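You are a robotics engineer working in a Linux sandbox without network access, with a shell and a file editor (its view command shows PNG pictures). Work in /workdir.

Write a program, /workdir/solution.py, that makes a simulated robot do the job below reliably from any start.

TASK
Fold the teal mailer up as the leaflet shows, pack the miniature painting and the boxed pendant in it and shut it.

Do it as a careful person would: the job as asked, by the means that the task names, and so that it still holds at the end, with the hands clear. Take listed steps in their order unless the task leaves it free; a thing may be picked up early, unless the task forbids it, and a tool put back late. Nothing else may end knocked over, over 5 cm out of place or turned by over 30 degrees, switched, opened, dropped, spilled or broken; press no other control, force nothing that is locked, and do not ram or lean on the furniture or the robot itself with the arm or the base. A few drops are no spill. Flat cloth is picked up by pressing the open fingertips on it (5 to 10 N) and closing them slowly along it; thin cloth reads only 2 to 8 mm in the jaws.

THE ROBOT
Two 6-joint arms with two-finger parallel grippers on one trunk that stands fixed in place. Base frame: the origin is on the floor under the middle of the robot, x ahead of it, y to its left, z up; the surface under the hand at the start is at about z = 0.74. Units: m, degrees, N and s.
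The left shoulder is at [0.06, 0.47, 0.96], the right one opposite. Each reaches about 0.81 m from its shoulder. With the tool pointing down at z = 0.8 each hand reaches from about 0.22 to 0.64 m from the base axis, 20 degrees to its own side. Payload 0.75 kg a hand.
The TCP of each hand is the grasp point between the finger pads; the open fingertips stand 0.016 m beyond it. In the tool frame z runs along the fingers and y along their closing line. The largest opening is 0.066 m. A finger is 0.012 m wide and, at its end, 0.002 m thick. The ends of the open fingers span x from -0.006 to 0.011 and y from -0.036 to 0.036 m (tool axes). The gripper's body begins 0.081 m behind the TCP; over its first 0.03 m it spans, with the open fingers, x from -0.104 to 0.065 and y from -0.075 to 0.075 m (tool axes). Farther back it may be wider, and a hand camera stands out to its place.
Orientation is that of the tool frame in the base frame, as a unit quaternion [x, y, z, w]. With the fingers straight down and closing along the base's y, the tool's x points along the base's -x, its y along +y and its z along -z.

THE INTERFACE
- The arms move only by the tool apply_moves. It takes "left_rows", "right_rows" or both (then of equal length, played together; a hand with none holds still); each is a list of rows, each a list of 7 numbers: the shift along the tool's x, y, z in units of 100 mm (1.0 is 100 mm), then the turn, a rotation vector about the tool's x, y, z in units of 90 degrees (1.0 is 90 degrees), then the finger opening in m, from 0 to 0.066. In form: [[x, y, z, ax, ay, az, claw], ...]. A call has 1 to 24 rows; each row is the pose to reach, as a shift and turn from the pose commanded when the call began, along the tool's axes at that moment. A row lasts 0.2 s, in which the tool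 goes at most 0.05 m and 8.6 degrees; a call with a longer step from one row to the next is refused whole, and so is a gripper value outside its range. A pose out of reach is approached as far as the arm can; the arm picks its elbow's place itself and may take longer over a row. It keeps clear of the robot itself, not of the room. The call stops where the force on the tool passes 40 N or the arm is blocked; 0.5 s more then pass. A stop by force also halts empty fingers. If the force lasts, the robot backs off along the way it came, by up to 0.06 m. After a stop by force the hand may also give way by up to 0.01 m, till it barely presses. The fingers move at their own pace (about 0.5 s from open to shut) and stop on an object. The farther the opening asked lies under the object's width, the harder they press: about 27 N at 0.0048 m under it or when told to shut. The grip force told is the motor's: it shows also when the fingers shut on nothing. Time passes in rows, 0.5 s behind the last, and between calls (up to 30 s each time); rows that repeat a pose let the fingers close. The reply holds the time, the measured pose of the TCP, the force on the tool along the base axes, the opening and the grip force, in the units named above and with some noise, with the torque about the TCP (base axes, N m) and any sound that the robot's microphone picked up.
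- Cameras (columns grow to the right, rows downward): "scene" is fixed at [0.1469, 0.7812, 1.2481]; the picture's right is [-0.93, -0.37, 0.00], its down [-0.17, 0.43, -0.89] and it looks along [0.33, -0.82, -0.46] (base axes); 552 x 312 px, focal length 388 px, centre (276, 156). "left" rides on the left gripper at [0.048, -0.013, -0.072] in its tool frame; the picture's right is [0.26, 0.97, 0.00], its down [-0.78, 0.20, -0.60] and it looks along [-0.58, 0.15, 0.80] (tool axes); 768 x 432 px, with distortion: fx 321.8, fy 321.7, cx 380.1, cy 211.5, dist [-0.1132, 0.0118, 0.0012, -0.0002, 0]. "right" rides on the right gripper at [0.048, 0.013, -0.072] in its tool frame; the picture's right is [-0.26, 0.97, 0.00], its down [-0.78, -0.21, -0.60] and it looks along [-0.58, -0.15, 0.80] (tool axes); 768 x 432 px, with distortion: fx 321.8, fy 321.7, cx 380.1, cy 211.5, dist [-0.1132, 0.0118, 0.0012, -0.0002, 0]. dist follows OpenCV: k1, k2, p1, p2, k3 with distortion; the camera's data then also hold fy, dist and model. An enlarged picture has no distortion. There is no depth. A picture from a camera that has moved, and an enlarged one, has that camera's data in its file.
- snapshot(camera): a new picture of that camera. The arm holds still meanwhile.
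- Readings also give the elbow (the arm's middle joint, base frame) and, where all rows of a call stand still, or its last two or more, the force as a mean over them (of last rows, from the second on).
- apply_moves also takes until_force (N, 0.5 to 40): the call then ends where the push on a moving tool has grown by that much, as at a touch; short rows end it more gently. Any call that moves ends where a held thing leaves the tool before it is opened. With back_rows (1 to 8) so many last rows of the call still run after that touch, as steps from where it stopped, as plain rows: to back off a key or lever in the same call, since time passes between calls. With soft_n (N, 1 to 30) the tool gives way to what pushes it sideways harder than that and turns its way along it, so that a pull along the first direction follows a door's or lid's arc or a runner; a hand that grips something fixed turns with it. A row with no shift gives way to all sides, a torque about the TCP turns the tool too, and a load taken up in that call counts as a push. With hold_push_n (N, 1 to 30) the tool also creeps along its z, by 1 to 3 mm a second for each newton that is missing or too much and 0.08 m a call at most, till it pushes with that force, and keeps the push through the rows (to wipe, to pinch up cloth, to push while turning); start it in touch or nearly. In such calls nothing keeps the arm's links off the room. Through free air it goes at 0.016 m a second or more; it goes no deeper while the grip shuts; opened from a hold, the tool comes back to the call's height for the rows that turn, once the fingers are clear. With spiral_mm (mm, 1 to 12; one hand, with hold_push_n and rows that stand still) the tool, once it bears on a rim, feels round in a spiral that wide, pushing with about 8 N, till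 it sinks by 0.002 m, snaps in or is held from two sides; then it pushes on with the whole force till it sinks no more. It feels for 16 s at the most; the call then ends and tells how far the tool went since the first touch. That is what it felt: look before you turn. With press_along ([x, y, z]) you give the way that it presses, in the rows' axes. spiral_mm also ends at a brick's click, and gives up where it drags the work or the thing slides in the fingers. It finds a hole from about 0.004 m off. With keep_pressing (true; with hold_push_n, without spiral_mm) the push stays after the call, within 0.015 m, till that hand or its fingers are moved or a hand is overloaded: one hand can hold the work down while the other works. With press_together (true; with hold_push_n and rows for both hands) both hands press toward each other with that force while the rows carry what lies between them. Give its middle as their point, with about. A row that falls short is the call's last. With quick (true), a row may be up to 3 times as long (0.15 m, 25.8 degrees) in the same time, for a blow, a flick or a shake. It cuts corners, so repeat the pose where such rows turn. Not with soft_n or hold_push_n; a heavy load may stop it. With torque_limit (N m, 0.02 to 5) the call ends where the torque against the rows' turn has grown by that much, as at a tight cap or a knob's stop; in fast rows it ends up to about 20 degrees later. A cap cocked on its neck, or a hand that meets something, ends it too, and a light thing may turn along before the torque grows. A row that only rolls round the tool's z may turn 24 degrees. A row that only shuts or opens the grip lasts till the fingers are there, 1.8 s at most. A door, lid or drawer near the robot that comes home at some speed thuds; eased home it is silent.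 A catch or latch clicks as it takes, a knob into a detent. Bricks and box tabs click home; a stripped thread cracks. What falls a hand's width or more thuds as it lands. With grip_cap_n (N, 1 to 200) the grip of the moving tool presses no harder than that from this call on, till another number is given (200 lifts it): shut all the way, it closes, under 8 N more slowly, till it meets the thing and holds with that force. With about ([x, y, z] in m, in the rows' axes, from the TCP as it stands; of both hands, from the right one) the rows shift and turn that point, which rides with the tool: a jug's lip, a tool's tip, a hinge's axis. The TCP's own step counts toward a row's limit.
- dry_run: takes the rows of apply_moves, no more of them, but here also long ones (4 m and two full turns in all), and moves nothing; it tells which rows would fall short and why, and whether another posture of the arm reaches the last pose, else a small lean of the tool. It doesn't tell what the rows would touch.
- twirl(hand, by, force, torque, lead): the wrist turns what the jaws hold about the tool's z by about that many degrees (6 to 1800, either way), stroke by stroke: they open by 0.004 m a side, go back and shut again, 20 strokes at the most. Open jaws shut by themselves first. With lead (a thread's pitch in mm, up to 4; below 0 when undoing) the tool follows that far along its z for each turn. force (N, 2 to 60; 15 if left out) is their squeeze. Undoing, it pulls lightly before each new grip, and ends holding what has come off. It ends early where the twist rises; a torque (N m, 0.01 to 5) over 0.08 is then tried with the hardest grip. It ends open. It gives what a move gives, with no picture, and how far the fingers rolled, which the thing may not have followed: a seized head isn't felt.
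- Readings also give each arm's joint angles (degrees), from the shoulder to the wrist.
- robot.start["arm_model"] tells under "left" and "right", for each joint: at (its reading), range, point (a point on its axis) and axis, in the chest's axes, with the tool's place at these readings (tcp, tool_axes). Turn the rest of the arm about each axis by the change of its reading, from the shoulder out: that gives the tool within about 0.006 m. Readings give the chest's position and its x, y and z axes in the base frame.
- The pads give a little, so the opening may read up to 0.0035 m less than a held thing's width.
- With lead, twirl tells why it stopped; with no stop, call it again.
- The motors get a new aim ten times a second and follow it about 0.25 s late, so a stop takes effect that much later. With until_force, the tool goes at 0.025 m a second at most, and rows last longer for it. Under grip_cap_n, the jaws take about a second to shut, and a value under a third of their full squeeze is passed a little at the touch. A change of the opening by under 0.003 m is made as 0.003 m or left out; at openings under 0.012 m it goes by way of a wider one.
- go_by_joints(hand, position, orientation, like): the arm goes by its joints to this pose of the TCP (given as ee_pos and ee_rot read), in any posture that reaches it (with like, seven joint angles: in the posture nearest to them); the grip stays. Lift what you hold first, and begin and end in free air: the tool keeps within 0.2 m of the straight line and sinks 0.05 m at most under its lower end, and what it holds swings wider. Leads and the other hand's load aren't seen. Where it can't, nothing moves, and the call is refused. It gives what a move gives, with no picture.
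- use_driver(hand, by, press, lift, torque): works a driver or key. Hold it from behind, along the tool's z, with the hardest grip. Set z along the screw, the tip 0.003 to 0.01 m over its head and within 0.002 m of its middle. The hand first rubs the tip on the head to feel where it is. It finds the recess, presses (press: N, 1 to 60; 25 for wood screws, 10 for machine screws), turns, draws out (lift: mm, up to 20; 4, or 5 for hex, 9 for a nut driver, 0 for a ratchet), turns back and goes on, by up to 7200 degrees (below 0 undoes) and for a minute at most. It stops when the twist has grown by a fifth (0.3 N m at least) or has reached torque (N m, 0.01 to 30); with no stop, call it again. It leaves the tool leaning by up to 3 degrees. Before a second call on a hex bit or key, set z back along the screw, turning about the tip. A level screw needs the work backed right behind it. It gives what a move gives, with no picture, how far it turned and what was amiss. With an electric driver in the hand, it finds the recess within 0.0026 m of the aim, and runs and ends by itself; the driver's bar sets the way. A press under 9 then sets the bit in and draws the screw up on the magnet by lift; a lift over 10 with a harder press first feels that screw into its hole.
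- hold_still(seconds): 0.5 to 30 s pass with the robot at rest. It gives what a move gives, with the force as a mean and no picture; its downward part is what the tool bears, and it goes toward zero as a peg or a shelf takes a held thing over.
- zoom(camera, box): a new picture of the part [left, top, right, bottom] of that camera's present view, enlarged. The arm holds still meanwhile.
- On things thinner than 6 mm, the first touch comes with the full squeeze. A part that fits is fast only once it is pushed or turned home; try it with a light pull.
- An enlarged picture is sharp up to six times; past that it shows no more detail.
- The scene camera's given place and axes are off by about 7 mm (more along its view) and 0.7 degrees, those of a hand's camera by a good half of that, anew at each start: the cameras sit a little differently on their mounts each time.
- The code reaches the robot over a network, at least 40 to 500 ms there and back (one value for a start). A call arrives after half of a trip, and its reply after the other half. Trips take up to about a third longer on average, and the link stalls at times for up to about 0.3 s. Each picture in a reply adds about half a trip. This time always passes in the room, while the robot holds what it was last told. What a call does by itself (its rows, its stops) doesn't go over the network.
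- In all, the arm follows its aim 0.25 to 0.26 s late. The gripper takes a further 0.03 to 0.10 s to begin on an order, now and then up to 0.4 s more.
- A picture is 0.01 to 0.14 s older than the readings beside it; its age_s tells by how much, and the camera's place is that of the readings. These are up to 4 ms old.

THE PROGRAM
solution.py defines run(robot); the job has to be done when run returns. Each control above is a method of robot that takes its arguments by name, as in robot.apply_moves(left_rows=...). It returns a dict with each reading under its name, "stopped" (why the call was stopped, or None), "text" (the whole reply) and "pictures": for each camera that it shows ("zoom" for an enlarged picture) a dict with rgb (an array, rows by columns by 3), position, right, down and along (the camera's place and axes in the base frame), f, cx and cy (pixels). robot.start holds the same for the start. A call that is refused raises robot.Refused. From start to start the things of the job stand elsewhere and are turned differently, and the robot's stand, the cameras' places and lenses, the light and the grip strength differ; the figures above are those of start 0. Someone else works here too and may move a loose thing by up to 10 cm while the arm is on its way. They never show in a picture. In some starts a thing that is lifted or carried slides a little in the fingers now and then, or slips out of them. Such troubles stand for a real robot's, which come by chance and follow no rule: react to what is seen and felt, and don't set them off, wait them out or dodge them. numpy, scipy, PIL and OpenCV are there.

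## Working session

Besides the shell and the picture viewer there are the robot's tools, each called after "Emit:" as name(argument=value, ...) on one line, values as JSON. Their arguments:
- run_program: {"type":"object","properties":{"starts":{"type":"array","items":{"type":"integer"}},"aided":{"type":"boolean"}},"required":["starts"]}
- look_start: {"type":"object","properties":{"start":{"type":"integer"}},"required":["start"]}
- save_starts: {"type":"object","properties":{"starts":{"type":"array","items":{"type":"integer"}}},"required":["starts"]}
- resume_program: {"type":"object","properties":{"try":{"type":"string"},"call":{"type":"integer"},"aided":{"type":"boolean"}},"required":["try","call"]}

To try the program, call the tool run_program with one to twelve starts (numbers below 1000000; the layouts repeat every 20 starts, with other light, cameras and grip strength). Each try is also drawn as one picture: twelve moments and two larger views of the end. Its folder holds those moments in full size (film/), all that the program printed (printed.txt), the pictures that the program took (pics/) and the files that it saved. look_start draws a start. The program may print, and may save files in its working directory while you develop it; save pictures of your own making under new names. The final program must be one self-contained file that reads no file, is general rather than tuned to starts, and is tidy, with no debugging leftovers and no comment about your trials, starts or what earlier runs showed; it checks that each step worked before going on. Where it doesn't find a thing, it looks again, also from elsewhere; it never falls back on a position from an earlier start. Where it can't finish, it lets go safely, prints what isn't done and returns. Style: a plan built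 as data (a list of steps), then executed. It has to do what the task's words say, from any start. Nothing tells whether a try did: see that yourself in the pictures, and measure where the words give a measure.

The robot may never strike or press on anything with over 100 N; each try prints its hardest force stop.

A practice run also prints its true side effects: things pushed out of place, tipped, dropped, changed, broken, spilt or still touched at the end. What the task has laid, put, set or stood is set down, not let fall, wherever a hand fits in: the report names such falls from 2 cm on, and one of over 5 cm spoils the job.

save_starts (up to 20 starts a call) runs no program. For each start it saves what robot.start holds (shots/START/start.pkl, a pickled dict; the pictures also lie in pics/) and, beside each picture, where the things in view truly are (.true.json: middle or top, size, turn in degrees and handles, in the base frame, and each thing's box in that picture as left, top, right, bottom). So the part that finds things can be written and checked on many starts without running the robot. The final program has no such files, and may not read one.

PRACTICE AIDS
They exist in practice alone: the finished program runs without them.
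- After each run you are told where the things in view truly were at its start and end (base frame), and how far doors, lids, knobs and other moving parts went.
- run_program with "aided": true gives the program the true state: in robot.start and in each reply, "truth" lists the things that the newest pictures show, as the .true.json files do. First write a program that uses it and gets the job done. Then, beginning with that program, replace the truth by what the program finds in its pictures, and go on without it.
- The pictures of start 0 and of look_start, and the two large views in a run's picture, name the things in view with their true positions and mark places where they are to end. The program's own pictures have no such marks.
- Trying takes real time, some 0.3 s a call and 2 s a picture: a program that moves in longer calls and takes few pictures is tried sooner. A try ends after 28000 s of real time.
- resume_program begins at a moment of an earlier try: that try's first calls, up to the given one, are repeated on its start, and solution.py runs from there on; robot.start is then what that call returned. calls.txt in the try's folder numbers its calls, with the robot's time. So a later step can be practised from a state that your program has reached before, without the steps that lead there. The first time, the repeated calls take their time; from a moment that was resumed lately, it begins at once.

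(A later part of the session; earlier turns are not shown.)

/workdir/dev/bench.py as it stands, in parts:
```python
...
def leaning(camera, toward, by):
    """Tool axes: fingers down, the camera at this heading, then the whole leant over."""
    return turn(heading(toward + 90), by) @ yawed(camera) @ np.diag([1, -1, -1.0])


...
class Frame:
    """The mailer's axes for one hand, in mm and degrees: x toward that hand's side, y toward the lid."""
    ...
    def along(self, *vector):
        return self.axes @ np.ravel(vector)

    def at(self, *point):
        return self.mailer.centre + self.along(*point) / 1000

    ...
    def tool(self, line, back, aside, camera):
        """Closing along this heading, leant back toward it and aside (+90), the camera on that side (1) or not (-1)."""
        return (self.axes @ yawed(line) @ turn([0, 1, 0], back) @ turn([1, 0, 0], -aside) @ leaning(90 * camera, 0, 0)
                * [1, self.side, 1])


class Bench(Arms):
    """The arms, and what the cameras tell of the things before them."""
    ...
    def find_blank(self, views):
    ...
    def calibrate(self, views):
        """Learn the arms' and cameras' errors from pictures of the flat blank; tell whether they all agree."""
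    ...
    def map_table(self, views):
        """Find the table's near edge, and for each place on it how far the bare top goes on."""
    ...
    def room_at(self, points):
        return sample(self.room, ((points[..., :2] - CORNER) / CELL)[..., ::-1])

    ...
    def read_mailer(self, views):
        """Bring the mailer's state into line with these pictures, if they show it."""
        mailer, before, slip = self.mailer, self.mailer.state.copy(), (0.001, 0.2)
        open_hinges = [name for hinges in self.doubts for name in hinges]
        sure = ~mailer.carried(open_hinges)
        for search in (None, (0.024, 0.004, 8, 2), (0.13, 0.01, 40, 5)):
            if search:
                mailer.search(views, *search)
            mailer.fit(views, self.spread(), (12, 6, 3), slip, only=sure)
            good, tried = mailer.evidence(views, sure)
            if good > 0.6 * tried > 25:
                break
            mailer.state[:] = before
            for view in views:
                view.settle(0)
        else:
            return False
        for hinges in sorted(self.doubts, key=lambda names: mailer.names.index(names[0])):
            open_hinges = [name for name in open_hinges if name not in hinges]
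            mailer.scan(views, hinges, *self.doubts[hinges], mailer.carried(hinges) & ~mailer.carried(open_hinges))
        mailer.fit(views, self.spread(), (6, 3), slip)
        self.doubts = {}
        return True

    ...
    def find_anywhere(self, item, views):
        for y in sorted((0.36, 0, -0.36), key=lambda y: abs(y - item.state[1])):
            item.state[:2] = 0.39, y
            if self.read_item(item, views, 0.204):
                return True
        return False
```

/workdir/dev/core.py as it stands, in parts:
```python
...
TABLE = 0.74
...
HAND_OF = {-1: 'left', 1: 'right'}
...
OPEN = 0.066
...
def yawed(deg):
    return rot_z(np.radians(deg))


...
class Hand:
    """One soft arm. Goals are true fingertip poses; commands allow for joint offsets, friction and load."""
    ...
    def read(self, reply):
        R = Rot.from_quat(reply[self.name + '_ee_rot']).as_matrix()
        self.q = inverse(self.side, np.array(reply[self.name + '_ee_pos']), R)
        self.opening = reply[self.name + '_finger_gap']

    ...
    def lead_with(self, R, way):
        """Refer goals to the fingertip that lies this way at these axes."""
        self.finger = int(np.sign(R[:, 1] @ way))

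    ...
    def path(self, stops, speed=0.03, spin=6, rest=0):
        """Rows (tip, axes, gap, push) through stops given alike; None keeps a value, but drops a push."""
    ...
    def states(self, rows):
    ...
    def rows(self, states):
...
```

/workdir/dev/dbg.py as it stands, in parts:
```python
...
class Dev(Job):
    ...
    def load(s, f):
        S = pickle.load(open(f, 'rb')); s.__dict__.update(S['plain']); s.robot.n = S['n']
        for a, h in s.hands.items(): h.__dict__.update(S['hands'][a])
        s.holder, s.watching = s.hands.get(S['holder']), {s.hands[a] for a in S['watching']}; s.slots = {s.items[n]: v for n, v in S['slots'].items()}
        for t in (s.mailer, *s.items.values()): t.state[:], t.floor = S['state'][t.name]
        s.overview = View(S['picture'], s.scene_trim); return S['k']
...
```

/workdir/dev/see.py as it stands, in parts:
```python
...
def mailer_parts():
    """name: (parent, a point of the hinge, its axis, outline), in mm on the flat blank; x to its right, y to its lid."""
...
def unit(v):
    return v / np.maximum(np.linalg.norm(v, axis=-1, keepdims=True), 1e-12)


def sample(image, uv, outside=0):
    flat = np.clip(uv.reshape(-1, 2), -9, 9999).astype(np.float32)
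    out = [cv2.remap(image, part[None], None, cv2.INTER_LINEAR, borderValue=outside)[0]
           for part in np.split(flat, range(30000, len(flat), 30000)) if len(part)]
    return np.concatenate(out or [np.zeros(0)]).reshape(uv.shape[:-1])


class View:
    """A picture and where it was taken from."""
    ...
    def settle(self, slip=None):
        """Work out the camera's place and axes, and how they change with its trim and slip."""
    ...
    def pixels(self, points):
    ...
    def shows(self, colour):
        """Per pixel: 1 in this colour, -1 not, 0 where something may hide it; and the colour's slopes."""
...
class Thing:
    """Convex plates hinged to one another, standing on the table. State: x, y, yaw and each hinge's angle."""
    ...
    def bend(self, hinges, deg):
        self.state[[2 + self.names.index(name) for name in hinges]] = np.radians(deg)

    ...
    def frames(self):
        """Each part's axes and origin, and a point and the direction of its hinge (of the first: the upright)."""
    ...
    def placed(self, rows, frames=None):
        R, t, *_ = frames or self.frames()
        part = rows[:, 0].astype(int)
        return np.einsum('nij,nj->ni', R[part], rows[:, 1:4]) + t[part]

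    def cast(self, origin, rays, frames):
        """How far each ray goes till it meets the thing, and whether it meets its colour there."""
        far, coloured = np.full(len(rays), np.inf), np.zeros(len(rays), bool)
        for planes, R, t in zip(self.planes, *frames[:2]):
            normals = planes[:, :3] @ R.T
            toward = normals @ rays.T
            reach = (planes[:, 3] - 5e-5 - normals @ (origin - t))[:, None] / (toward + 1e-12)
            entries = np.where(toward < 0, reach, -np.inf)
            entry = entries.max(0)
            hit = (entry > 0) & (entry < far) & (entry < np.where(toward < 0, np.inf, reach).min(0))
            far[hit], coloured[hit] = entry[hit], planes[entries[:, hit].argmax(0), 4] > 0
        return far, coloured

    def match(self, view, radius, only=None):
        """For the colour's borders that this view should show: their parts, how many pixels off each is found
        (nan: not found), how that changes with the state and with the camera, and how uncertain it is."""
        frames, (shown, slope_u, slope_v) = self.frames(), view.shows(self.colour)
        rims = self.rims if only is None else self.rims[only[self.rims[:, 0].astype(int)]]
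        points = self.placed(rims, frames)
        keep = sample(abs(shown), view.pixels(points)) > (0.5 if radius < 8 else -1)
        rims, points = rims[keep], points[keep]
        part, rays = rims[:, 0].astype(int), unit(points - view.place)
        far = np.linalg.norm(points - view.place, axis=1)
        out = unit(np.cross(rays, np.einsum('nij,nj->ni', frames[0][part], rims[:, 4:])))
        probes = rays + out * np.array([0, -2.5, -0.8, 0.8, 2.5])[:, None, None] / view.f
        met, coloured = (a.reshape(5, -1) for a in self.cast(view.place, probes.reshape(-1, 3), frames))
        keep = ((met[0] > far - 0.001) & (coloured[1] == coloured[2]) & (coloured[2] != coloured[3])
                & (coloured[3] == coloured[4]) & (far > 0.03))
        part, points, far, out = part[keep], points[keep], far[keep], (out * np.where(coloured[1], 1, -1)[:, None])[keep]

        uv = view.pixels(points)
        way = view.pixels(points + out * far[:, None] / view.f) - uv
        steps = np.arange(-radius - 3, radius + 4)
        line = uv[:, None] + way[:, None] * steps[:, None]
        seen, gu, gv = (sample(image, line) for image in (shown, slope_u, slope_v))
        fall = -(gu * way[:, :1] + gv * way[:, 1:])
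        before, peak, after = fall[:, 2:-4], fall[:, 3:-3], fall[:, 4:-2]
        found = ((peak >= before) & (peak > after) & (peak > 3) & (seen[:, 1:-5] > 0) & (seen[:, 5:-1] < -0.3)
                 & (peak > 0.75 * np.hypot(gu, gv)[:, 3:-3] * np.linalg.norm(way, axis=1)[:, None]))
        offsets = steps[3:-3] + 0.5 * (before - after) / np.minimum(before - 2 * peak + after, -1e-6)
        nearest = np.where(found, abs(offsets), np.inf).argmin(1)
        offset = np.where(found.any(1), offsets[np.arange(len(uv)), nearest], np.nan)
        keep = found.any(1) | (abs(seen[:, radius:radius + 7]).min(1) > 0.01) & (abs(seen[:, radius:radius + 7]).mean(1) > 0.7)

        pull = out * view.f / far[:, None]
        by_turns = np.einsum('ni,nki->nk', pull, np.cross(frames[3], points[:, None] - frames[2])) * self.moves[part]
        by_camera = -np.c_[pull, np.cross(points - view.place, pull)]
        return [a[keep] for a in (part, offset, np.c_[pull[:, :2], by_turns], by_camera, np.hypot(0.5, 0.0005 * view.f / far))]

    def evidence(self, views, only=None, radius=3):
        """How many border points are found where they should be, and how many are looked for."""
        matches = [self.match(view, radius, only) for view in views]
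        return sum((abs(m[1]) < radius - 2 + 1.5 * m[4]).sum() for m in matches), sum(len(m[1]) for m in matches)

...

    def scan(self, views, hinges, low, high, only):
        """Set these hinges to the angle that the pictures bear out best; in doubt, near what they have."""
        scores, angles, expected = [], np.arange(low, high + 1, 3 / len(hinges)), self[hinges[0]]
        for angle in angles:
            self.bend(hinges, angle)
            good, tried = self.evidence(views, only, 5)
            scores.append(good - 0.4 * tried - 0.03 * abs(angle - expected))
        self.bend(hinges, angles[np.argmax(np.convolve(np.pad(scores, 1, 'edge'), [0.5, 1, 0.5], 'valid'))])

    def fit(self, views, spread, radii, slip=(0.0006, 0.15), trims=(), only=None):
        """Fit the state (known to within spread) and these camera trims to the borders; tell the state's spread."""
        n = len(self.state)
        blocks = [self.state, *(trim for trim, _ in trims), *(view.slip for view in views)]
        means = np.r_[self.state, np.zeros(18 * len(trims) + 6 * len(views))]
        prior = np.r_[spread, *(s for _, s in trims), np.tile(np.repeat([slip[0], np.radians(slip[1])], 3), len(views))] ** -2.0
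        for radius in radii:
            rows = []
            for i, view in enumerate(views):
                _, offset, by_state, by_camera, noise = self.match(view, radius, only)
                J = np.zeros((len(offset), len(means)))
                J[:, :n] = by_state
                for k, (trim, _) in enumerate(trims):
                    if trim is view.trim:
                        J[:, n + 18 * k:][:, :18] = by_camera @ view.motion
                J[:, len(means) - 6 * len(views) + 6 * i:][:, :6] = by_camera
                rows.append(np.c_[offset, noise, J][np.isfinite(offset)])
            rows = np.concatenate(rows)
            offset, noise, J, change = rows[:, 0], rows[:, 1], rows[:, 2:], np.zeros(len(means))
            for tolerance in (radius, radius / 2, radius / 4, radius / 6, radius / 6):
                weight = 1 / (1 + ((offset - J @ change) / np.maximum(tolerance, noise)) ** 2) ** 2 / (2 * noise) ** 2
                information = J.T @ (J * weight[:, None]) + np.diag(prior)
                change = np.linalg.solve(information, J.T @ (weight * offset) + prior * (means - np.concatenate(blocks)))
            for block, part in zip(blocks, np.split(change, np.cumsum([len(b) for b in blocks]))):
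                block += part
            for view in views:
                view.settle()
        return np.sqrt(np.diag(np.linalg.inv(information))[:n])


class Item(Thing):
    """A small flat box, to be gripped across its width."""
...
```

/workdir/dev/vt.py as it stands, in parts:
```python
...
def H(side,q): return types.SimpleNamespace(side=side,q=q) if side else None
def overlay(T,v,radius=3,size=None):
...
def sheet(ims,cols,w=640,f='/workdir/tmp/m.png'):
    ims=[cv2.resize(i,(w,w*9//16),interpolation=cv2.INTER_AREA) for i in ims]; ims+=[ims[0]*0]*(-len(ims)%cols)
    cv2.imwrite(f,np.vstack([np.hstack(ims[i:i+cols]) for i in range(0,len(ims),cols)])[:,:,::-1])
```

View /workdir/tmp/a.png

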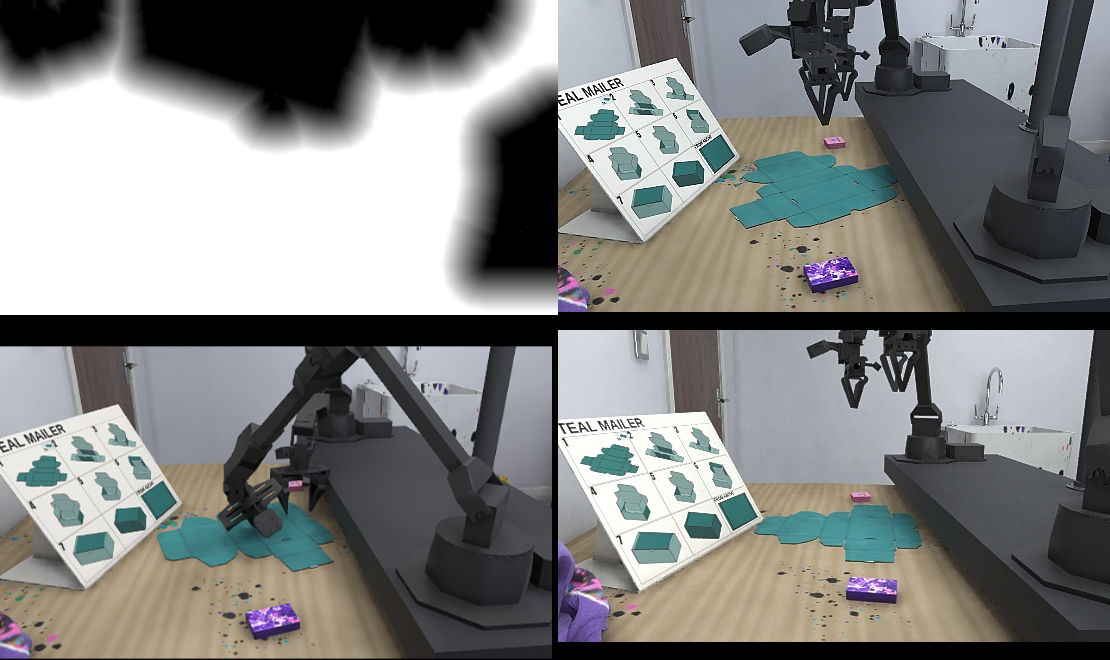

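```bash
cd /workdir; cat tmp/t9.py; cat dev/vt.py | head -60
```

```text
exec(open('/workdir/dev/vt.py').read()); exec(open('/workdir/dev/bench.py').read())
ims=[]; maps=[]
for s in map(int,sys.argv[1:]):
    D=pickle.load(open(f'runs/047_start{s}/cal.pkl','rb')); st=D['start']; t0=time.process_time()
    J=Bench(types.SimpleNamespace(start=st)); M=J.mailer; T=D['views'][-1]['truth']
    V0=[J.overview]+[View(st['pictures'][h.name],h.trim,h) for h in J.hands.values()]
    ok=J.find_blank(V0)
    V=[View(d['pic'],J.hands[d['side']].trim if d['side'] else J.scene_trim,H(d['side'],d.get('q'))) for d in D['views']]
    ok2=J.calibrate(V); t1=time.process_time()
    for v in V0: v.settle(0)
    g=(M.centre[:2]-T['teal mailer']['centre'][:2])*1000
    print(s,ok,ok2,g,[f'{a}/{b}' for a,b in(M.evidence([v]) for v in V+V0)],np.array([np.linalg.norm(v.slip[:3]) for v in V]).max().round(4),round(t1-t0,1))
    W=[V[-2],V[10],V[11]]
    for it in J.items.values():
        t1=time.process_time(); ok=J.find_anywhere(it,W); t=T[it.name]
        print('  ',it.name,ok,(it.centre[:2]-t['centre'][:2])*1000,((it.yaw-t['yaw']+45)%90-45).round(1),[f'{a}/{b}' for a,b in(it.evidence([v],radius=4) for v in W)],round(time.process_time()-t1,1))
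        v=W[1] if it.centre[1]>0 else W[2]
        for v in (v,W[0]):
            u=v.pixels(it.centre).astype(int); r=int(.06*v.f/np.linalg.norm(it.centre-v.place)); o=np.pad(overlay(it,v,4),((r,r),(r,r),(0,0))); ims.append(cv2.resize(o[max(0,u[1]):u[1]+2*r,max(0,u[0]):u[0]+2*r] if 0<=u[1]<len(o)-2*r else o,(200,200)))
    J.map_table(V+V0); print('   edge',J.edge)
    m=np.uint8(np.clip(J.room*2500,0,150)+100*(J.room>0))[...,None].repeat(3,2)
    for th in (M,*J.items.values()):
        for c in ((th.placed(th.rims)[:,:2]-CORNER)/CELL).round().astype(int): m[max(0,c[0]),c[1]]=(255,0,0)
    m[int((J.edge-.1)/CELL)]=(0,0,255); maps.append(cv2.resize(m[::-1,::-1],(400,200)))
n=len(maps); cv2.imwrite('tmp/m.png',np.vstack([np.hstack(ims[4*i:4*i+4]+[maps[i]]) for i in range(n)])[...,::-1])
import sys,pickle,time,cv2,glob,types
exec(open('/workdir/dev/core.py').read()); exec(open('/workdir/dev/see.py').read())
np.set_printoptions(suppress=True,precision=2,linewidth=200)
def H(side,q): return types.SimpleNamespace(side=side,q=q) if side else None
def overlay(T,v,radius=3,size=None):
    im=np.array(v.picture['rgb']).copy(); im[v.machine]=im[v.machine]//2+np.uint8([0,0,50])
    part,off,Js,Jc,noise=T.match(v,radius)
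    # recover points from the jacobian
    fr=T.frames(); P=T.placed(T.rims,fr); rays=unit(P-v.place); far=np.linalg.norm(P-v.place,axis=1); met,_=T.cast(v.place,rays,fr)
    pull=-Jc[:,:3]; mom=-Jc[:,3:]; d=np.cross(pull,mom)/(pull**2).sum(1)[:,None]
    for u in v.pixels(P[met>far-.001]): cv2.circle(im,tuple(np.clip(u,-99,9999).round().astype(int)),0,(255,255,255),-1)
    for u,o,n in zip(v.pixels(v.place+d),off,noise): cv2.circle(im,tuple(np.clip(u,-99,9999).round().astype(int)),1,(255,255,0) if abs(o)<1+1.5*n else (255,0,0),-1)
    return cv2.resize(im,size,interpolation=cv2.INTER_AREA) if size else im
def sheet(ims,cols,w=640,f='/workdir/tmp/m.png'):
    ims=[cv2.resize(i,(w,w*9//16),interpolation=cv2.INTER_AREA) for i in ims]; ims+=[ims[0]*0]*(-len(ims)%cols)
    cv2.imwrite(f,np.vstack([np.hstack(ims[i:i+cols]) for i in range(0,len(ims),cols)])[:,:,::-1])
```

```bash
cd /workdir; cat > tmp/t10.py <<'E'
exec(open('/workdir/dev/vt.py').read()); exec(open('/workdir/dev/bench.py').read())
out=[]
for s in map(int,sys.argv[1:]):
    D=pickle.load(open(f'runs/047_start{s}/cal.pkl','rb')); st=D['start']
    J=Bench(types.SimpleNamespace(start=st)); M=J.mailer
    V0=[J.overview]+[View(st['pictures'][h.name],h.trim,h) for h in J.hands.values()]
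    ok=J.find_blank(V0)
    V=[View(d['pic'],J.hands[d['side']].trim if d['side'] else J.scene_trim,H(d['side'],d.get('q'))) for d in D['views']]
    ok2=J.calibrate(V)
    for v in V0: v.settle(0)
    for it in J.items.values(): J.find_anywhere(it,[V[-2],V[10],V[11]])
    J.map_table(V+V0)
    x,y=np.mgrid[.75:.40:-.001,.3:-.25:-.001]; g=np.dstack([x,y,x*0+TABLE]); acc=0; w=1e-6
    for v in V+V0:
        uv=v.pixels(g); sh=(sample(1-np.float32(v.machine),uv)>.99)/((g-v.place)**2).sum(2)**2
        acc=acc+np.dstack([sample(c,uv) for c in v.rgb])*sh[...,None]; w=w+sh
    im=np.uint8(acc/w[...,None]).copy(); r=J.room_at(g)
    im[(r>0.0005)&(r<.0025)]=(255,0,0)
    for a in range(0,350,50): im[a,::4]=255
    for b in range(0,550,50): im[::4,b]=255
    out.append(im)
cv2.imwrite('tmp/m.png',np.hstack(out)[...,::-1])
E
python3 tmp/t10.py 2 10
```

```text
(no output)
```

View /workdir/tmp/m.png

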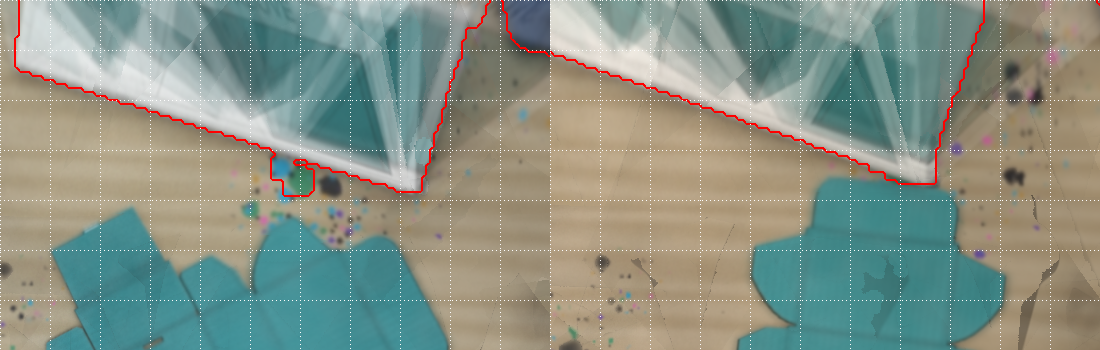

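```bash
cd /workdir; grep -h '!!' runs/048_start{6,0,17}/log.txt | cut -c1-190; ls runs/048_start6/pics | head -8; ls runs/048_start6/pics | wc -l; python3 -c "
import json;print(json.load(open('runs/048_start6/pics/304_right.json')))"; grep -c LOOK runs/048_start{6,0,17}/log.txt
```

```text
 304   576 LOOK True ['327/342', '160/181'] [357.3  -0.6 -90.7] fw=76 lfe=93 off [-0.7 -1.6  0.3] lfe 1/93!! lbe 95/92 rfe 95/91
 298   609 LOOK True ['218/220', '149/161'] [360.5  -4.2 -89.5] fw=75 lfe=95 off [-0.5  0.8  0.5] lfe -4/95!! lbe 94/92 rbe 94/90
 251   509 LOOK True ['231/296', '188/204'] [366.9  -0.4 -90.9] bw=72 rbe=94 off [2.9 0.6 0.1] fw 78/84 lfe -0/-6 rfe 0/-6 rbe 120/94!!
 261   536 LOOK True ['256/314', '200/206'] [366.6  -0.3 -90.9] fw=77 rfe=93 off [2.6 0.7 0.1] lfe -0/-6 rfe 84/93!!
 362   742 LOOK True ['206/229', '281/289', '264/276'] [368.   -3.7 -89.3] low=90 lwt=66 liw=65 off [ 4.   0.3 -0.3] lfe 93/89 lbe 99/89!! low 39/90!! lwt 66/82 liw 65/97 rfe 98/93
000_left.json
000_left.png
000_right.json
000_right.png
000_scene.json
000_scene.png
001_scene.json
001_scene.png
264
runs/048_start6/log.txt:45
runs/048_start0/log.txt:47
runs/048_start17/log.txt:42Traceback (most recent call last):
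  File "<string>", line 2, in <module>
    import json;print(json.load(open('runs/048_start6/pics/304_right.json')))
                                ~~~~^^^^^^^^^^^^^^^^^^^^^^^^^^^^^^^^^^^^^^^
FileNotFoundError: [Errno 2] No such file or directory: 'runs/048_start6/pics/304_right.json'
```

```bash
cd /workdir; ls runs/048_start6/pics | grep png | tr '\n' ' ' | cut -c1-700; echo; python3 - <<'E'
import json,pickle,glob
print(json.load(open(sorted(glob.glob('runs/048_start6/pics/*right.json'))[3])))
print(json.load(open(sorted(glob.glob('runs/048_start6/pics/*zoom*.json'))[3])))
V=pickle.load(open('runs/048_start6/views.pkl','rb'))
print([[ (v['n'],v['side']) for v in e['views']] for e in V][:12])
E
head -12 runs/048_start6/calls.txt | cut -c1-150
```

```text
000_left.png 000_right.png 000_scene.png 001_scene.png 002_left.png 003_right.png 005_left.png 006_right.png 009_left.png 010_right.png 012_left.png 013_right.png 017_left.png 018_right.png 024_left.png 025_right.png 026_zoom.png 031_zoom.png 033_left.png 034_right.png 035_zoom.png 039_left.png 040_zoom.png 042_left.png 043_zoom.png 045_left.png 046_zoom.png 059_zoom.png 060_left.png 061_right.png 062_zoom.png 063_zoom.png 067_right.png 068_zoom.png 070_right.png 071_zoom.png 083_zoom.png 084_left.png 085_right.png 086_zoom.png 090_zoom.png 098_zoom.png 099_left.png 100_right.png 105_zoom.png 106_left.png 110_zoom.png 111_left.png 130_zoom.png 131_left.png 162_zoom.png 163_left.png 168_zoom.

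{'position': [0.2804, -0.2038, 0.9137], 'right': [0.2598, 0.6841, 0.6816], 'down': [0.7779, -0.5664, 0.272], 'along': [0.572, 0.4596, -0.6793], 'f': 321.8, 'cx': 380.1, 'cy': 211.5, 'fy': 321.7, 'dist': [-0.1132, 0.0118, 0.0012, -0.0002, 0], 'model': 'radial', 'age_s': 0.033}
{'position': [0.3123, 0.8723, 1.041], 'right': [-0.997, -0.0777, 0.0], 'down': [-0.0164, 0.2101, -0.9775], 'along': [0.0759, -0.9746, -0.2108], 'f': 1096.1, 'cx': 306.7, 'cy': -87.0, 'age_s': 0.03}
[[(2, -1), (3, 1), (5, -1), (6, 1)], [(2, -1), (3, 1), (5, -1), (6, 1)], [(2, -1), (3, 1), (5, -1), (6, 1)], [(2, -1), (3, 1), (5, -1), (6, 1)], [(2, -1), (3, 1), (5, -1), (6, 1)], [(25, 0), (26, -1), (27, 1)], [(28, 0)], [(31, -1), (32, 0)], [(34, -1), (35, 0)], [(37, -1), (38, 0)], [(48, 0), (49, -1), (50, 1)], [(51, 0)]]
1 0.1 s snapshot
2 0.3 s snapshot
3 0.5 s snapshot
4 3.1 s apply_moves
5 3.2 s snapshot
6 3.4 s snapshot
7 6.9 s apply_moves
8 7.0 s snapshot
9 7.2 s snapshot
10 11.6 s apply_moves
11 11.7 s snapshot
12 11.8 s snapshot
```

```bash
cd /workdir; cat > dev/off.py <<'E'
# offline replay of logged looks:  exec(open('/workdir/dev/off.py').read()); R=Run('048_start6')
exec(open('/workdir/dev/vt.py').read()); exec(open('/workdir/dev/bench.py').read())
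import json,os
def short(n): return ''.join(w[0] for w in n.split())
class Run:
    def __init__(s,name):
        s.d=d=f'/workdir/runs/{name}'; s.name=name; s.log=pickle.load(open(d+'/views.pkl','rb'))
        S=pickle.load(open(max(glob.glob(d+'/state*.pkl'),key=os.path.getmtime),'rb'))
        calls=[int(l.split()[0]) for l in open(d+'/calls.txt') if l.split()[3] in('snapshot','zoom')]
        pics=sorted((p for p in glob.glob(d+'/pics/*.png') if not os.path.basename(p).startswith('000')),key=lambda p:int(os.path.basename(p).split('_')[0]))
        s.pic=dict(zip(calls,pics)); s.trim={a:h['trim'] for a,h in S['hands'].items()}; s.trim[0]=S['plain']['scene_trim']; s.S=S
        J=s.J=Bench.__new__(Bench); J.mailer=Thing('mailer',teal,3,mailer_parts(),cut=True)
        J.items={i.name:i for i in(Item('miniature painting',purple,51,76,17),Item('boxed pendant',pink,52,52,18))}
        J.hands={a:Hand(a) for a in HAND_OF}
        for h in J.hands.values(): h.box=Frame(J.mailer,h.side)
    def view(s,v):
        p=s.pic[v['n']]; P=json.load(open(p[:-3]+'json')); P['rgb']=cv2.imread(p)[...,::-1].copy(); return View(P,s.trim[v['side']],H(v['side'],v['q']))
    def entry(s,n): return [e for e in s.log if e['n']==n][-1]
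    def setup(s,e):
        J=s.J; V=[s.view(v) for v in e['views']]
        if e['kind']=='mailer': J.mailer.state[:]=e['before']; J.doubts=dict(e['doubts']); J.loose=set(e['loose'])
        else:
            J.mailer.state[:]=[x for x in s.log if x['kind']=='mailer' and x['n']<=e['n']][-1]['after']; J.items[e['thing']].state[:]=e['before']
        return V
    def truth(s,e):
        M=s.J.mailer
        for n in M.names[1:]:
            if n in e['truth']: M.bend([n],e['truth'][n]['now'])
E
cat > tmp/t11.py <<'E'
exec(open('/workdir/dev/off.py').read())
ims=[]
for a in sys.argv[1:]:
    name,n=a.split(':'); R=Run(name); e=R.entry(int(n)); V=R.setup(e); M=R.J.mailer; R.J.read_mailer(V)
    print(a,{short(k):round(M[k]) for k in M.names[1:] if abs(M[k])>2})
    for v in V:
        o=overlay(M,v)
        if v.side:
            u=v.pixels(M.centre+[0,0,.05]).astype(int); x=np.clip(u[0]-240,0,768-480); y=np.clip(u[1]-135,0,432-270); o=o[y:y+270,x:x+480]
        ims.append(o)
sheet(ims,3,480)
E
python3 tmp/t11.py 048_start6:304 048_start17:251 048_start17:261 048_start17:362
```

```text
048_start6:304 {'fw': 76, 'bw': 69, 'lbe': 95, 'rfe': 95, 'rbe': 93}
048_start17:251 {'fw': 78, 'bw': 72, 'rbe': 120}
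048_start17:261 {'fw': 77, 'bw': 72, 'rfe': 84, 'rbe': 94}
048_start17:362 {'fw': 88, 'bw': 88, 'lfe': 93, 'lbe': 99, 'low': 39, 'lwt': 66, 'liw': 65, 'rfe': 98, 'rbe': 92}
```

View /workdir/tmp/m.png

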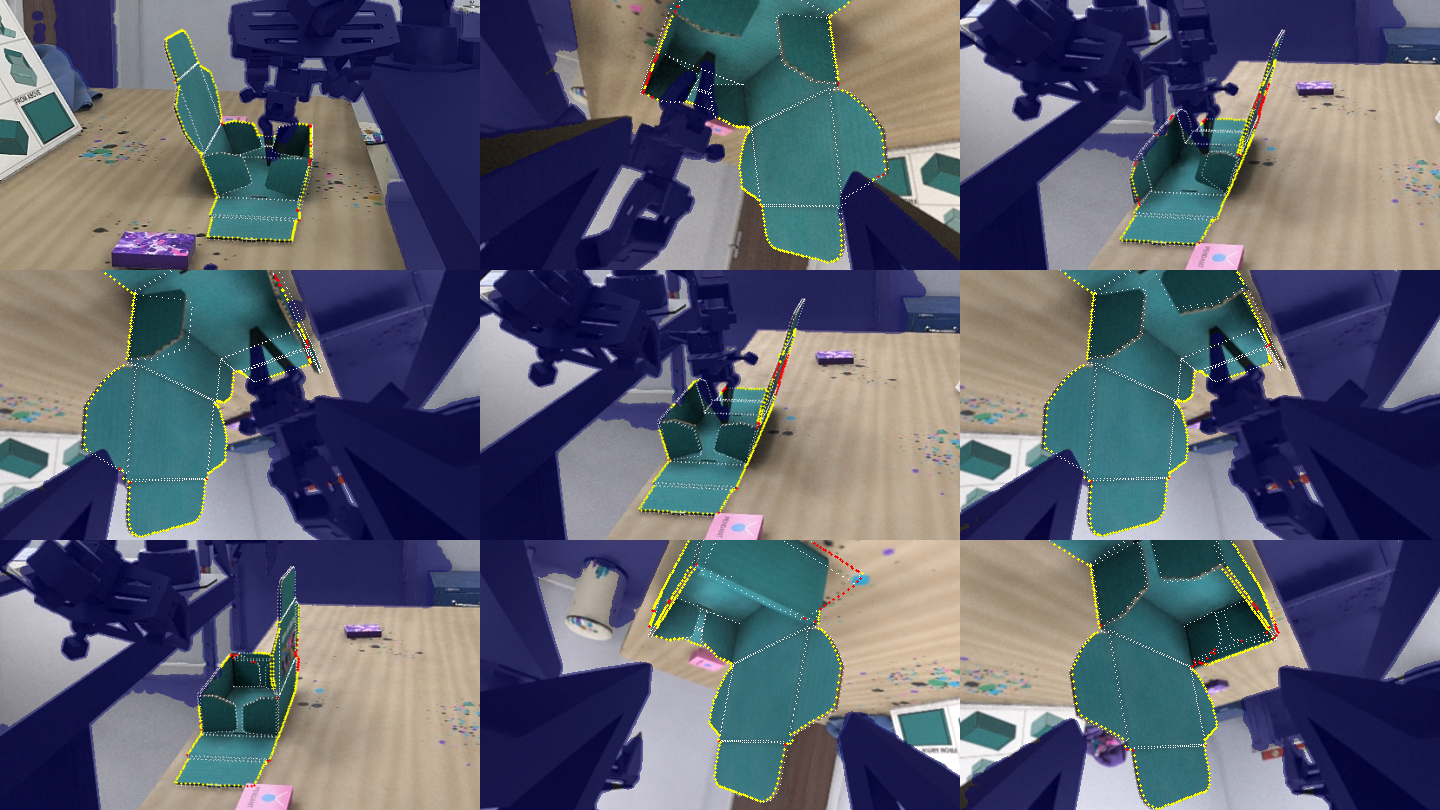

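```bash
cd /workdir; python3 - <<'E'
import re
s=open('dev/see.py').read()
old=s[s.index("    def match(self"):s.index("    def evidence(")]
new='''    def match(self, view, radius, only=None):
        """For the edges that this view should show: their parts, how many pixels off each is found (nan: not
        found), how that changes with the state and with the camera, and how uncertain it is."""
        frames, (shown, slope_u, slope_v) = self.frames(), view.shows(self.colour)
        rims = self.rims if only is None else self.rims[only[self.rims[:, 0].astype(int)]]
        points = self.placed(rims, frames)
        keep = sample(abs(shown), view.pixels(points)) > (0.5 if radius < 8 else -1)
        rims, points = rims[keep], points[keep]
        part, rays = rims[:, 0].astype(int), unit(points - view.place)
        far = np.linalg.norm(points - view.place, axis=1)
        out = unit(np.cross(rays, np.einsum('nij,nj->ni', frames[0][part], rims[:, 4:])))
        probes = rays + out * np.array([0, -2.5, -0.8, 0.8, 2.5])[:, None, None] / view.f
        met, coloured = (a.reshape(5, -1) for a in self.cast(view.place, probes.reshape(-1, 3), frames))
        border = (coloured[1] == coloured[2]) & (coloured[2] != coloured[3]) & (coloured[3] == coloured[4])
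        overlap = coloured[1] & coloured[4] & (abs(met[2] - met[3]) > 0.012) & (radius < 8)
        keep = (met[0] > far - 0.001) & (border | overlap) & (far > 0.03)
        part, points, far, overlap, out = (a[keep] for a in (part, points, far, overlap, out * np.where(coloured[1], 1, -1)[:, None]))

        uv = view.pixels(points)
        way = view.pixels(points + out * far[:, None] / view.f) - uv
        steps = np.arange(-radius - 3, radius + 4)
        line = uv[:, None] + way[:, None] * steps[:, None]
        seen, gu, gv = (sample(image, line) for image in (shown, slope_u, slope_v))
        fall = -(gu * way[:, :1] + gv * way[:, 1:])
        fall[overlap] = abs(fall[overlap])
        before, peak, after = fall[:, 2:-4], fall[:, 3:-3], fall[:, 4:-2]
        sides = np.where(overlap[:, None], np.minimum(seen[:, :-6], seen[:, 6:]) > 0, (seen[:, 1:-5] > 0) & (seen[:, 5:-1] < -0.3))
        found = ((peak >= before) & (peak > after) & (peak > 3) & sides
                 & (peak > 0.75 * np.hypot(gu, gv)[:, 3:-3] * np.linalg.norm(way, axis=1)[:, None]))
        offsets = steps[3:-3] + 0.5 * (before - after) / np.minimum(before - 2 * peak + after, -1e-6)
        nearest = np.where(found, abs(offsets), np.inf).argmin(1)
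        offset = np.where(found.any(1), offsets[np.arange(len(uv)), nearest], np.nan)
        keep = found.any(1) | (abs(seen[:, radius:radius + 7]).min(1) > 0.01) & (abs(seen[:, radius:radius + 7]).mean(1) > 0.7)

        pull = out * view.f / far[:, None]
        by_turns = np.einsum('ni,nki->nk', pull, np.cross(frames[3], points[:, None] - frames[2])) * self.moves[part]
        by_camera = -np.c_[pull, np.cross(points - view.place, pull)]
        noise = np.hypot(0.5 + 0.6 * overlap, 0.0005 * view.f / far)
        return [a[keep] for a in (part, offset, np.c_[pull[:, :2], by_turns], by_camera, noise)]

'''
s=s.replace(old,new)
s=s.replace("far, coloured = np.full(len(rays), np.inf),","far, coloured = np.full(len(rays), 9.0),")
old=s[s.index("    def scan(self"):s.index("    def fit(")]
new='''    def scan(self, views, hinges, options, only):
        """Give these hinges those of the angles that the pictures bear out best; in doubt, what they have."""
        scores, expected = [], [self[name] for name in hinges]
        for angles in options:
            self.bend(hinges, angles)
            good, tried = self.evidence(views, only, 4)
            scores.append(good - 0.4 * tried - 0.05 * np.abs(np.subtract(angles, expected)).mean())
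        self.bend(hinges, options[np.argmax(scores)])
        return scores

'''
s=s.replace(old,new)
open('dev/see.py','w').write(s)
b=open('dev/bench.py').read()
b=b.replace("mailer.scan(views, hinges, *self.doubts[hinges], ","mailer.scan(views, hinges, self.doubts[hinges], ")
open('dev/bench.py','w').write(b)
E
cat > tmp/t12.py <<'E'
exec(open('/workdir/dev/off.py').read())
SIDE_OPTS=[(o,r,r) for o in range(0,91,10) for r in (8,25,45,60,75,89)]
for name in sys.argv[1:]:
    R=Run(name); M=R.J.mailer
    for e in R.log:
        if e['kind']!='mailer' or not e['doubts'] or e['n']>400: continue
        V=R.setup(e); D={}
        for h,v in e['doubts'].items():
            if isinstance(v,tuple):
                if 'outer' in h[0]: w=h[0].split()[0]; D[(h[0],w+' wall top',w+' inner wall')]=SIDE_OPTS
                elif any('outer' in k[0] for k in e['doubts']): pass
                else: D[h]=np.arange(v[0],v[1]+1,3/len(h))
            else: D[h]=v
        R.J.doubts=D; t=time.process_time(); ok=R.J.read_mailer(V); T=e['truth']; m=T['teal mailer']
        print(name[4:],e['n'],ok,((M.state[:3]-[*m['centre'][:2],np.radians(m['yaw'])])*[1000,1000,57.3]).round(1),' '.join(f"{short(n)} {M[n]:.0f}/{T[n]['now']:.0f}" for n in M.names[1:] if n in T and (any(n in h for h in D) or abs(M[n]-T[n]['now'])>8)),[f'{a}/{b}' for a,b in(M.evidence([v]) for v in V)],round(time.process_time()-t,1))
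E
python3 tmp/t12.py 048_start6 048_start0 048_start17
```

```text
start6 108 True [-0.  -0.8  0.3] fw 7/7 ['358/386', '207/220'] 0.2
start6 136 True [ 0.6 -0.5  0.2] fw 84/84 ['262/328', '238/272'] 0.3
start6 169 True [0.1 0.4 0.7] bw 3/2 ['306/379', '160/181'] 0.2
start6 188 True [-0.1  0.5  0.6] bw 28/27 ['316/395', '155/195'] 0.3
start6 224 True [ 0.1 -0.6  0.2] bw 81/81 ['138/171', '187/210'] 0.3
start6 258 True [-0.4 -0.1  0.2] bw 71/71 rbe 93/92 ['253/309', '229/249'] 0.3
start6 268 True [-0.6  0.1  0.2] fw 78/77 rfe 92/91 ['272/314', '234/299'] 0.3
start6 294 True [-0.4 -1.3  0.3] bw 69/69 lbe 87/92 ['345/406', '178/218'] 0.4
start6 304 True [-0.5 -1.9  0.3] fw 76/76 lfe 92/93 ['395/445', '188/245'] 0.3
start6 312 True [-0.1 -1.7  0.3] fw 85/85 ['357/420', '174/233'] 0.2
start6 322 True [-0.  -1.9  0.4] bw 82/81 ['323/416', '175/221'] 0.2
start6 338 True [-0.1 -1.8  0.4] lwt 7/1 liw 7/14 ['301/399', '173/226'] 0.2
start6 369 True [-0.9 -0.6  0.8] low 86/90 lwt 79/85 liw 74/94 ['326/407', '300/329', '332/373'] 0.8
start6 397 True [-0.5 -0.8  0.6] low 87/90 lwt 79/84 liw 74/95 ['323/400', '297/326', '334/369'] 0.8
start0 111 True [0.7 1.  0.1] fw 10/10 ['229/235', '210/222'] 0.2
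start0 138 True [0.5 0.5 0.1] fw 84/84 ['220/272', '178/182'] 0.3
start0 171 True [ 0.   1.3 -0. ] bw 6/6 ['323/415', '167/171'] 0.2
start0 190 True [1.1 1.6 0.6] bw 29/28 ['309/413', '148/159'] 0.3
start0 226 True [2.1 2.1 0.4] bw 82/81 ['194/281', '194/201'] 0.3
start0 252 True [0.1 2.  0.5] bw 70/70 rbe 90/90 ['263/332', '224/261'] 0.3
start0 262 True [0.1 1.6 0.4] fw 76/76 rfe 81/93 ['194/239', '216/286'] 0.3
start0 288 True [-0.4  0.9  0.5] bw 69/70 lbe 100/92 ['189/223', '175/217'] 0.3
start0 298 True [0.2 0.5 0.6] fw 75/75 lfe 84/95 ['256/282', '182/230'] 0.3
start0 306 True [ 0.6 -0.2  0.6] fw 84/84 ['250/267', '199/275'] 0.2
start0 316 True [ 1.1 -0.   0.8] bw 82/81 ['221/234', '164/265'] 0.2
start0 332 True [ 1.  -0.4  0.8] lwt 9/1 liw 9/17 ['225/240', '193/275'] 0.2
start0 364 True [-0.5  0.2 -0.2] low 79/90 lwt 83/78 liw 76/101 ['199/207', '234/324', '284/334'] 0.7
start0 392 True [ 0.1  1.1 -0.2] lbe 98/89 low 87/90 lwt 76/82 liw 74/97 ['142/158', '288/318', '304/344'] 0.7
start17 102 True [ 3.3  0.5 -0.1] fw 12/11 ['279/291', '175/181'] 0.2
start17 129 True [ 3.4  1.2 -0.1] fw 84/84 ['240/265', '262/293'] 0.3
start17 162 True [ 4.4  1.3 -0.6] bw 5/6 ['240/265', '241/269'] 0.2
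start17 181 True [ 4.4  0.1 -0.5] bw 28/28 ['251/273', '202/256'] 0.3
start17 217 True [ 4.1  0.1 -0.1] bw 81/82 ['206/382', '260/288'] 0.4
start17 251 True [3.  0.7 0.1] bw 72/72 rbe 95/94 ['261/391', '204/248'] 0.3
start17 261 True [2.7 0.8 0.1] fw 77/76 rfe 96/93 ['303/445', '226/278'] 0.3
start17 287 True [2.4 0.6 0.2] bw 71/71 lbe 97/92 ['278/392', '195/234'] 0.3
start17 297 True [2.9 0.2 0.2] fw 76/75 lfe 96/96 ['290/402', '207/250'] 0.2
start17 305 True [3.8 0.1 0.1] fw 85/85 ['288/396', '287/338'] 0.1
start17 315 True [ 3.7 -0.1  0.1] bw 82/82 ['276/450', '275/326'] 0.2
start17 331 True [ 4.  -0.1  0.2] lwt 8/1 liw 8/18 ['286/463', '294/331'] 0.2
start17 362 True [ 3.6  0.4 -0.3] lbe 99/89 low 89/90 lwt 75/82 liw 75/97 ['270/426', '335/363', '324/371'] 0.8
start17 390 True [ 3.2  0.9 -0.2] low 89/90 lwt 75/82 liw 75/97 ['283/464', '337/369', '326/367'] 0.7
```

```bash
cd /workdir; for s in 2 0 17; do awk '/ACT lay/{n=0;f=1} /STEP 4/{f=0} f{n++; if(n>=5&&n<=7||/LOOK/&&n>7)print}' runs/048_start$s/log.txt | cut -c1-170 | tail -8; echo; done; grep -h PLACES runs/048_*/log.txt
```

```text
  82   132   mv  l [118.  35.   3.] e[-1.7  0.2  0.7] g0 f[  0.   0. -12.] r [103.  76.   3.] e[ 2.  -2.4 -0.1] g0 f[  0.   0. -12.] [259 81 -101] 
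  83   133   mv  l [118.  35.   3.] e[-1.9  0.3  0.6] g0 f[ -2.  -5. -12.] r [103.  76.   3.] e[ 2.  -2.3 -0.1] g0 f[ -0.   5. -12.] [259 81 -101] 
  84   139   mv  l [92. 36.  3.] e[-0.6  0.6  0.7] g0 f[  0.   0. -12.] r [ 75. 187.   3.] e[-0.6 -4.8 -0.2] g0 f[  0.   0. -12.] [315 51 -74] 
  90   147 LOOK True ['329/338', '189/195', '258/265'] [315.   49.3 -73.5]  off [-1.  -0.7 -0.5]
  95   158   mv  l [119.  35.   3.] e[-1.   0.7  0.7] g0 f[  0.   0. -12.] r [117. -35.   3.] e[ 1.1 -0.7 -0.2] g0 f[  0.   0. -12.] [316 51 -73] 
  96   159   mv  l [119.  35.   3.] e[-1.1  0.8  0.5] g0 f[ -4.  -3. -12.] r [117. -35.   3.] e[ 1.3 -0.5 -0.2] g0 f[  4.   3. -12.] [316 51 -73] 
  97   165   mv  l [110.  30.   3.] e[1.9 5.2 0.6] g0 f[  0.   0. -12.] r [130. -26.   3.] e[-4.2 -3.1 -0. ] g0 f[  0.   0. -12.] [321 47 -72] 
 102   172 LOOK True ['313/322', '190/199', '261/264'] [320.1  45.5 -71.4]  off [-0.9 -0.5 -0.4]

  67   125   mv  l [119.  36.   3.] e[ 0.9 -0.9  0.5] g0 f[  0.   0. -12.] r [117. -35.   3.] e[-0.9  0.3 -0.5] g0 f[  0.   0. -12.] [361 -62 -57] 
  68   126   mv  l [119.  36.   3.] e[ 0.8 -0.9  0.5] g0 f[  2.   5. -12.] r [117. -35.   3.] e[-0.7  0.3 -0.7] g0 f[ -5.  -2. -12.] [361 -62 -57] 
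  69   132   mv  l [134. 122.   3.] e[-0.3  1.6  0.6] g0 f[  0.   0. -12.] r [ 27. -65.   3.] e[ 1.  -1.9 -0.8] g0 f[  0.   0. -12.] [358 -12 -86] 
  74   139 LOOK True ['256/265', '225/236', '228/231'] [358.4 -10.5 -86.1]  off [ 0.4  1.5 -0.1]
  78   149   mv  l [118.   0.   3.] e[-0.3 -0.1  0.6] g0 f[  0.   0. -12.] r [118. -35.   3.] e[ 1.6 -1.8 -1. ] g0 f[  0.   0. -12.] [358 -12 -86] 
  79   150   mv  l [118.   0.   3.] e[-0.1  0.1  0.6] g0 f[  5.   2. -12.] r [118. -35.   3.] e[ 1.5 -1.7 -1.2] g0 f[ -4.  -3. -12.] [359 -12 -86] 
  80   156   mv  l [129.   6.   3.] e[1.3 1.6 0.6] g0 f[  0.   0. -12.] r [104. -45.   3.] e[ 1.2  3.5 -1. ] g0 f[  0.   0. -12.] [358 0 -89] 
  85   163 LOOK True ['250/259', '235/240', '230/232'] [358.5   1.2 -88.9]  off [0.5 1.2 0.1]

  58   103   mv  l [118.   0.   3.] e[ 0.4 -0.7  1. ] g0 f[  0.   0. -12.] r [103. -76.   3.] e[-0.3  0.4 -0.2] g0 f[  0.   0. -12.] [462 160 -57] 
  59   104   mv  l [118.   0.   3.] e[ 0.4 -0.6  1. ] g0 f[ -3.  -4. -12.] r [103. -76.   3.] e[-0.2  0.3 -0.3] g0 f[  1.  -5. -12.] [462 160 -57] 
  60   110   mv  l [  28. -103.    3.] e[-0.1 11.4  1.4] g0 f[  0.   0. -12.] r [ 116. -287.    3.] e[3.1 5.4 0. ] g0 f[  0.   0. -12.] [382 19 -86] 
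  65   117 LOOK True ['310/322', '209/211', '222/225'] [384.7  18.9 -85.6]  off [ 3.7  0.9 -0.6]
  69   128   mv  l [117.   0.   3.] e[-0.1 -0.7  1.4] g0 f[  0.   0. -12.] r [119. -35.   3.] e[ 1.1 -0.7 -0.3] g0 f[  0.   0. -12.] [382 18 -86] 
  70   130   mv  l [117.   0.   3.] e[ 0.1 -0.7  1.5] g0 f[ -3.  -5. -12.] r [119. -35.   3.] e[ 1.2 -0.8 -0.4] g0 f[  1.  -5. -12.] [382 18 -86] 
  71   135   mv  l [110. -12.   3.] e[0.5 0.  1.6] g0 f[  0.   0. -12.] r [123. -65.   3.] e[1.4 1.2 0.3] g0 f[  0.   0. -12.] [364 10 -89] 
  76   142 LOOK True ['308/318', '213/217', '211/215'] [367.7  11.2 -89.2]  off [ 3.7  1.2 -0.2]

  24    52 PLACES 1 0.2 {'flat': array([355.,   0., -90.]), 'home': array([355.,   0., -90.])}
  25    56 PLACES -1 0.30400000000000005 {'flat': array([364.,  10., -90.]), 'home': array([364.,   0., -90.])}
  24    48 PLACES -1 0.156 {'flat': array([320.,  40., -70.]), 'home': array([355.,   0., -90.])}
  24    48 PLACES 1 0.2 {'flat': array([355.,   0., -90.]), 'home': array([355.,   0., -90.])}
```

```bash
cd /workdir; cat dev/core.py dev/see.py dev/bench.py > solution.py; cat >> solution.py <<'E'

def run(robot):
    J = Bench(robot); M = J.mailer; shown = []
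    def ok(hand, p, R, gap=OPEN):
        r = robot.dry_run(**{hand.name + '_rows': hand.rows(hand.states([(p + [0.03, 0, .1], R, gap, np.zeros(3)), (p + [0, 0, .02], R, gap, np.zeros(3)), (p, R, gap, np.array([0, 0, -4.]))]))})
        bad = 'body' in r['text']
        if bad not in shown: shown.append(bad); print(r['text'][:330])
        return not bad
    def least(f):
        a, b = .15, .40
        for _ in range(8):
            m = (a + b) / 2
            if f(m): b = m
            else: a = m
        return round(b, 3)
    for side, cy, yaw in ((1, .04, -70), (1, 0, -90), (-1, 0, -90), (-1, .04, -70)):
        hand = J.hands[side]; box = hand.box
        def f(cx):
            M.state[:3] = cx, cy, np.radians(yaw); R = box.tool(270, 4, 0, -1); hand.lead_with(R, box.along(0, -1, 0))
            return ok(hand, box.at(32, -119, -1), R)
        print('front', side, cy, yaw, least(f))
    hand = J.hands[1]; hand.finger = 0
    for name, R in (('upright', leaning(180, 0, 0)), ('up45', leaning(225, 0, 0)), ('away20', leaning(180, 0, 20)), ('away20 40', yawed(40) @ leaning(180, 0, 20)), ('pack', leaning(0, 180, 19)), ('pack35', yawed(35) @ leaning(0, 180, 19)), ('pack-35', yawed(-35) @ leaning(0, 180, 19))):
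        print(name, [least(lambda x: ok(hand, np.array([x, y, TABLE + .006]), R)) for y in (-.2, -.42)])
E
```

```text
(no output)
```

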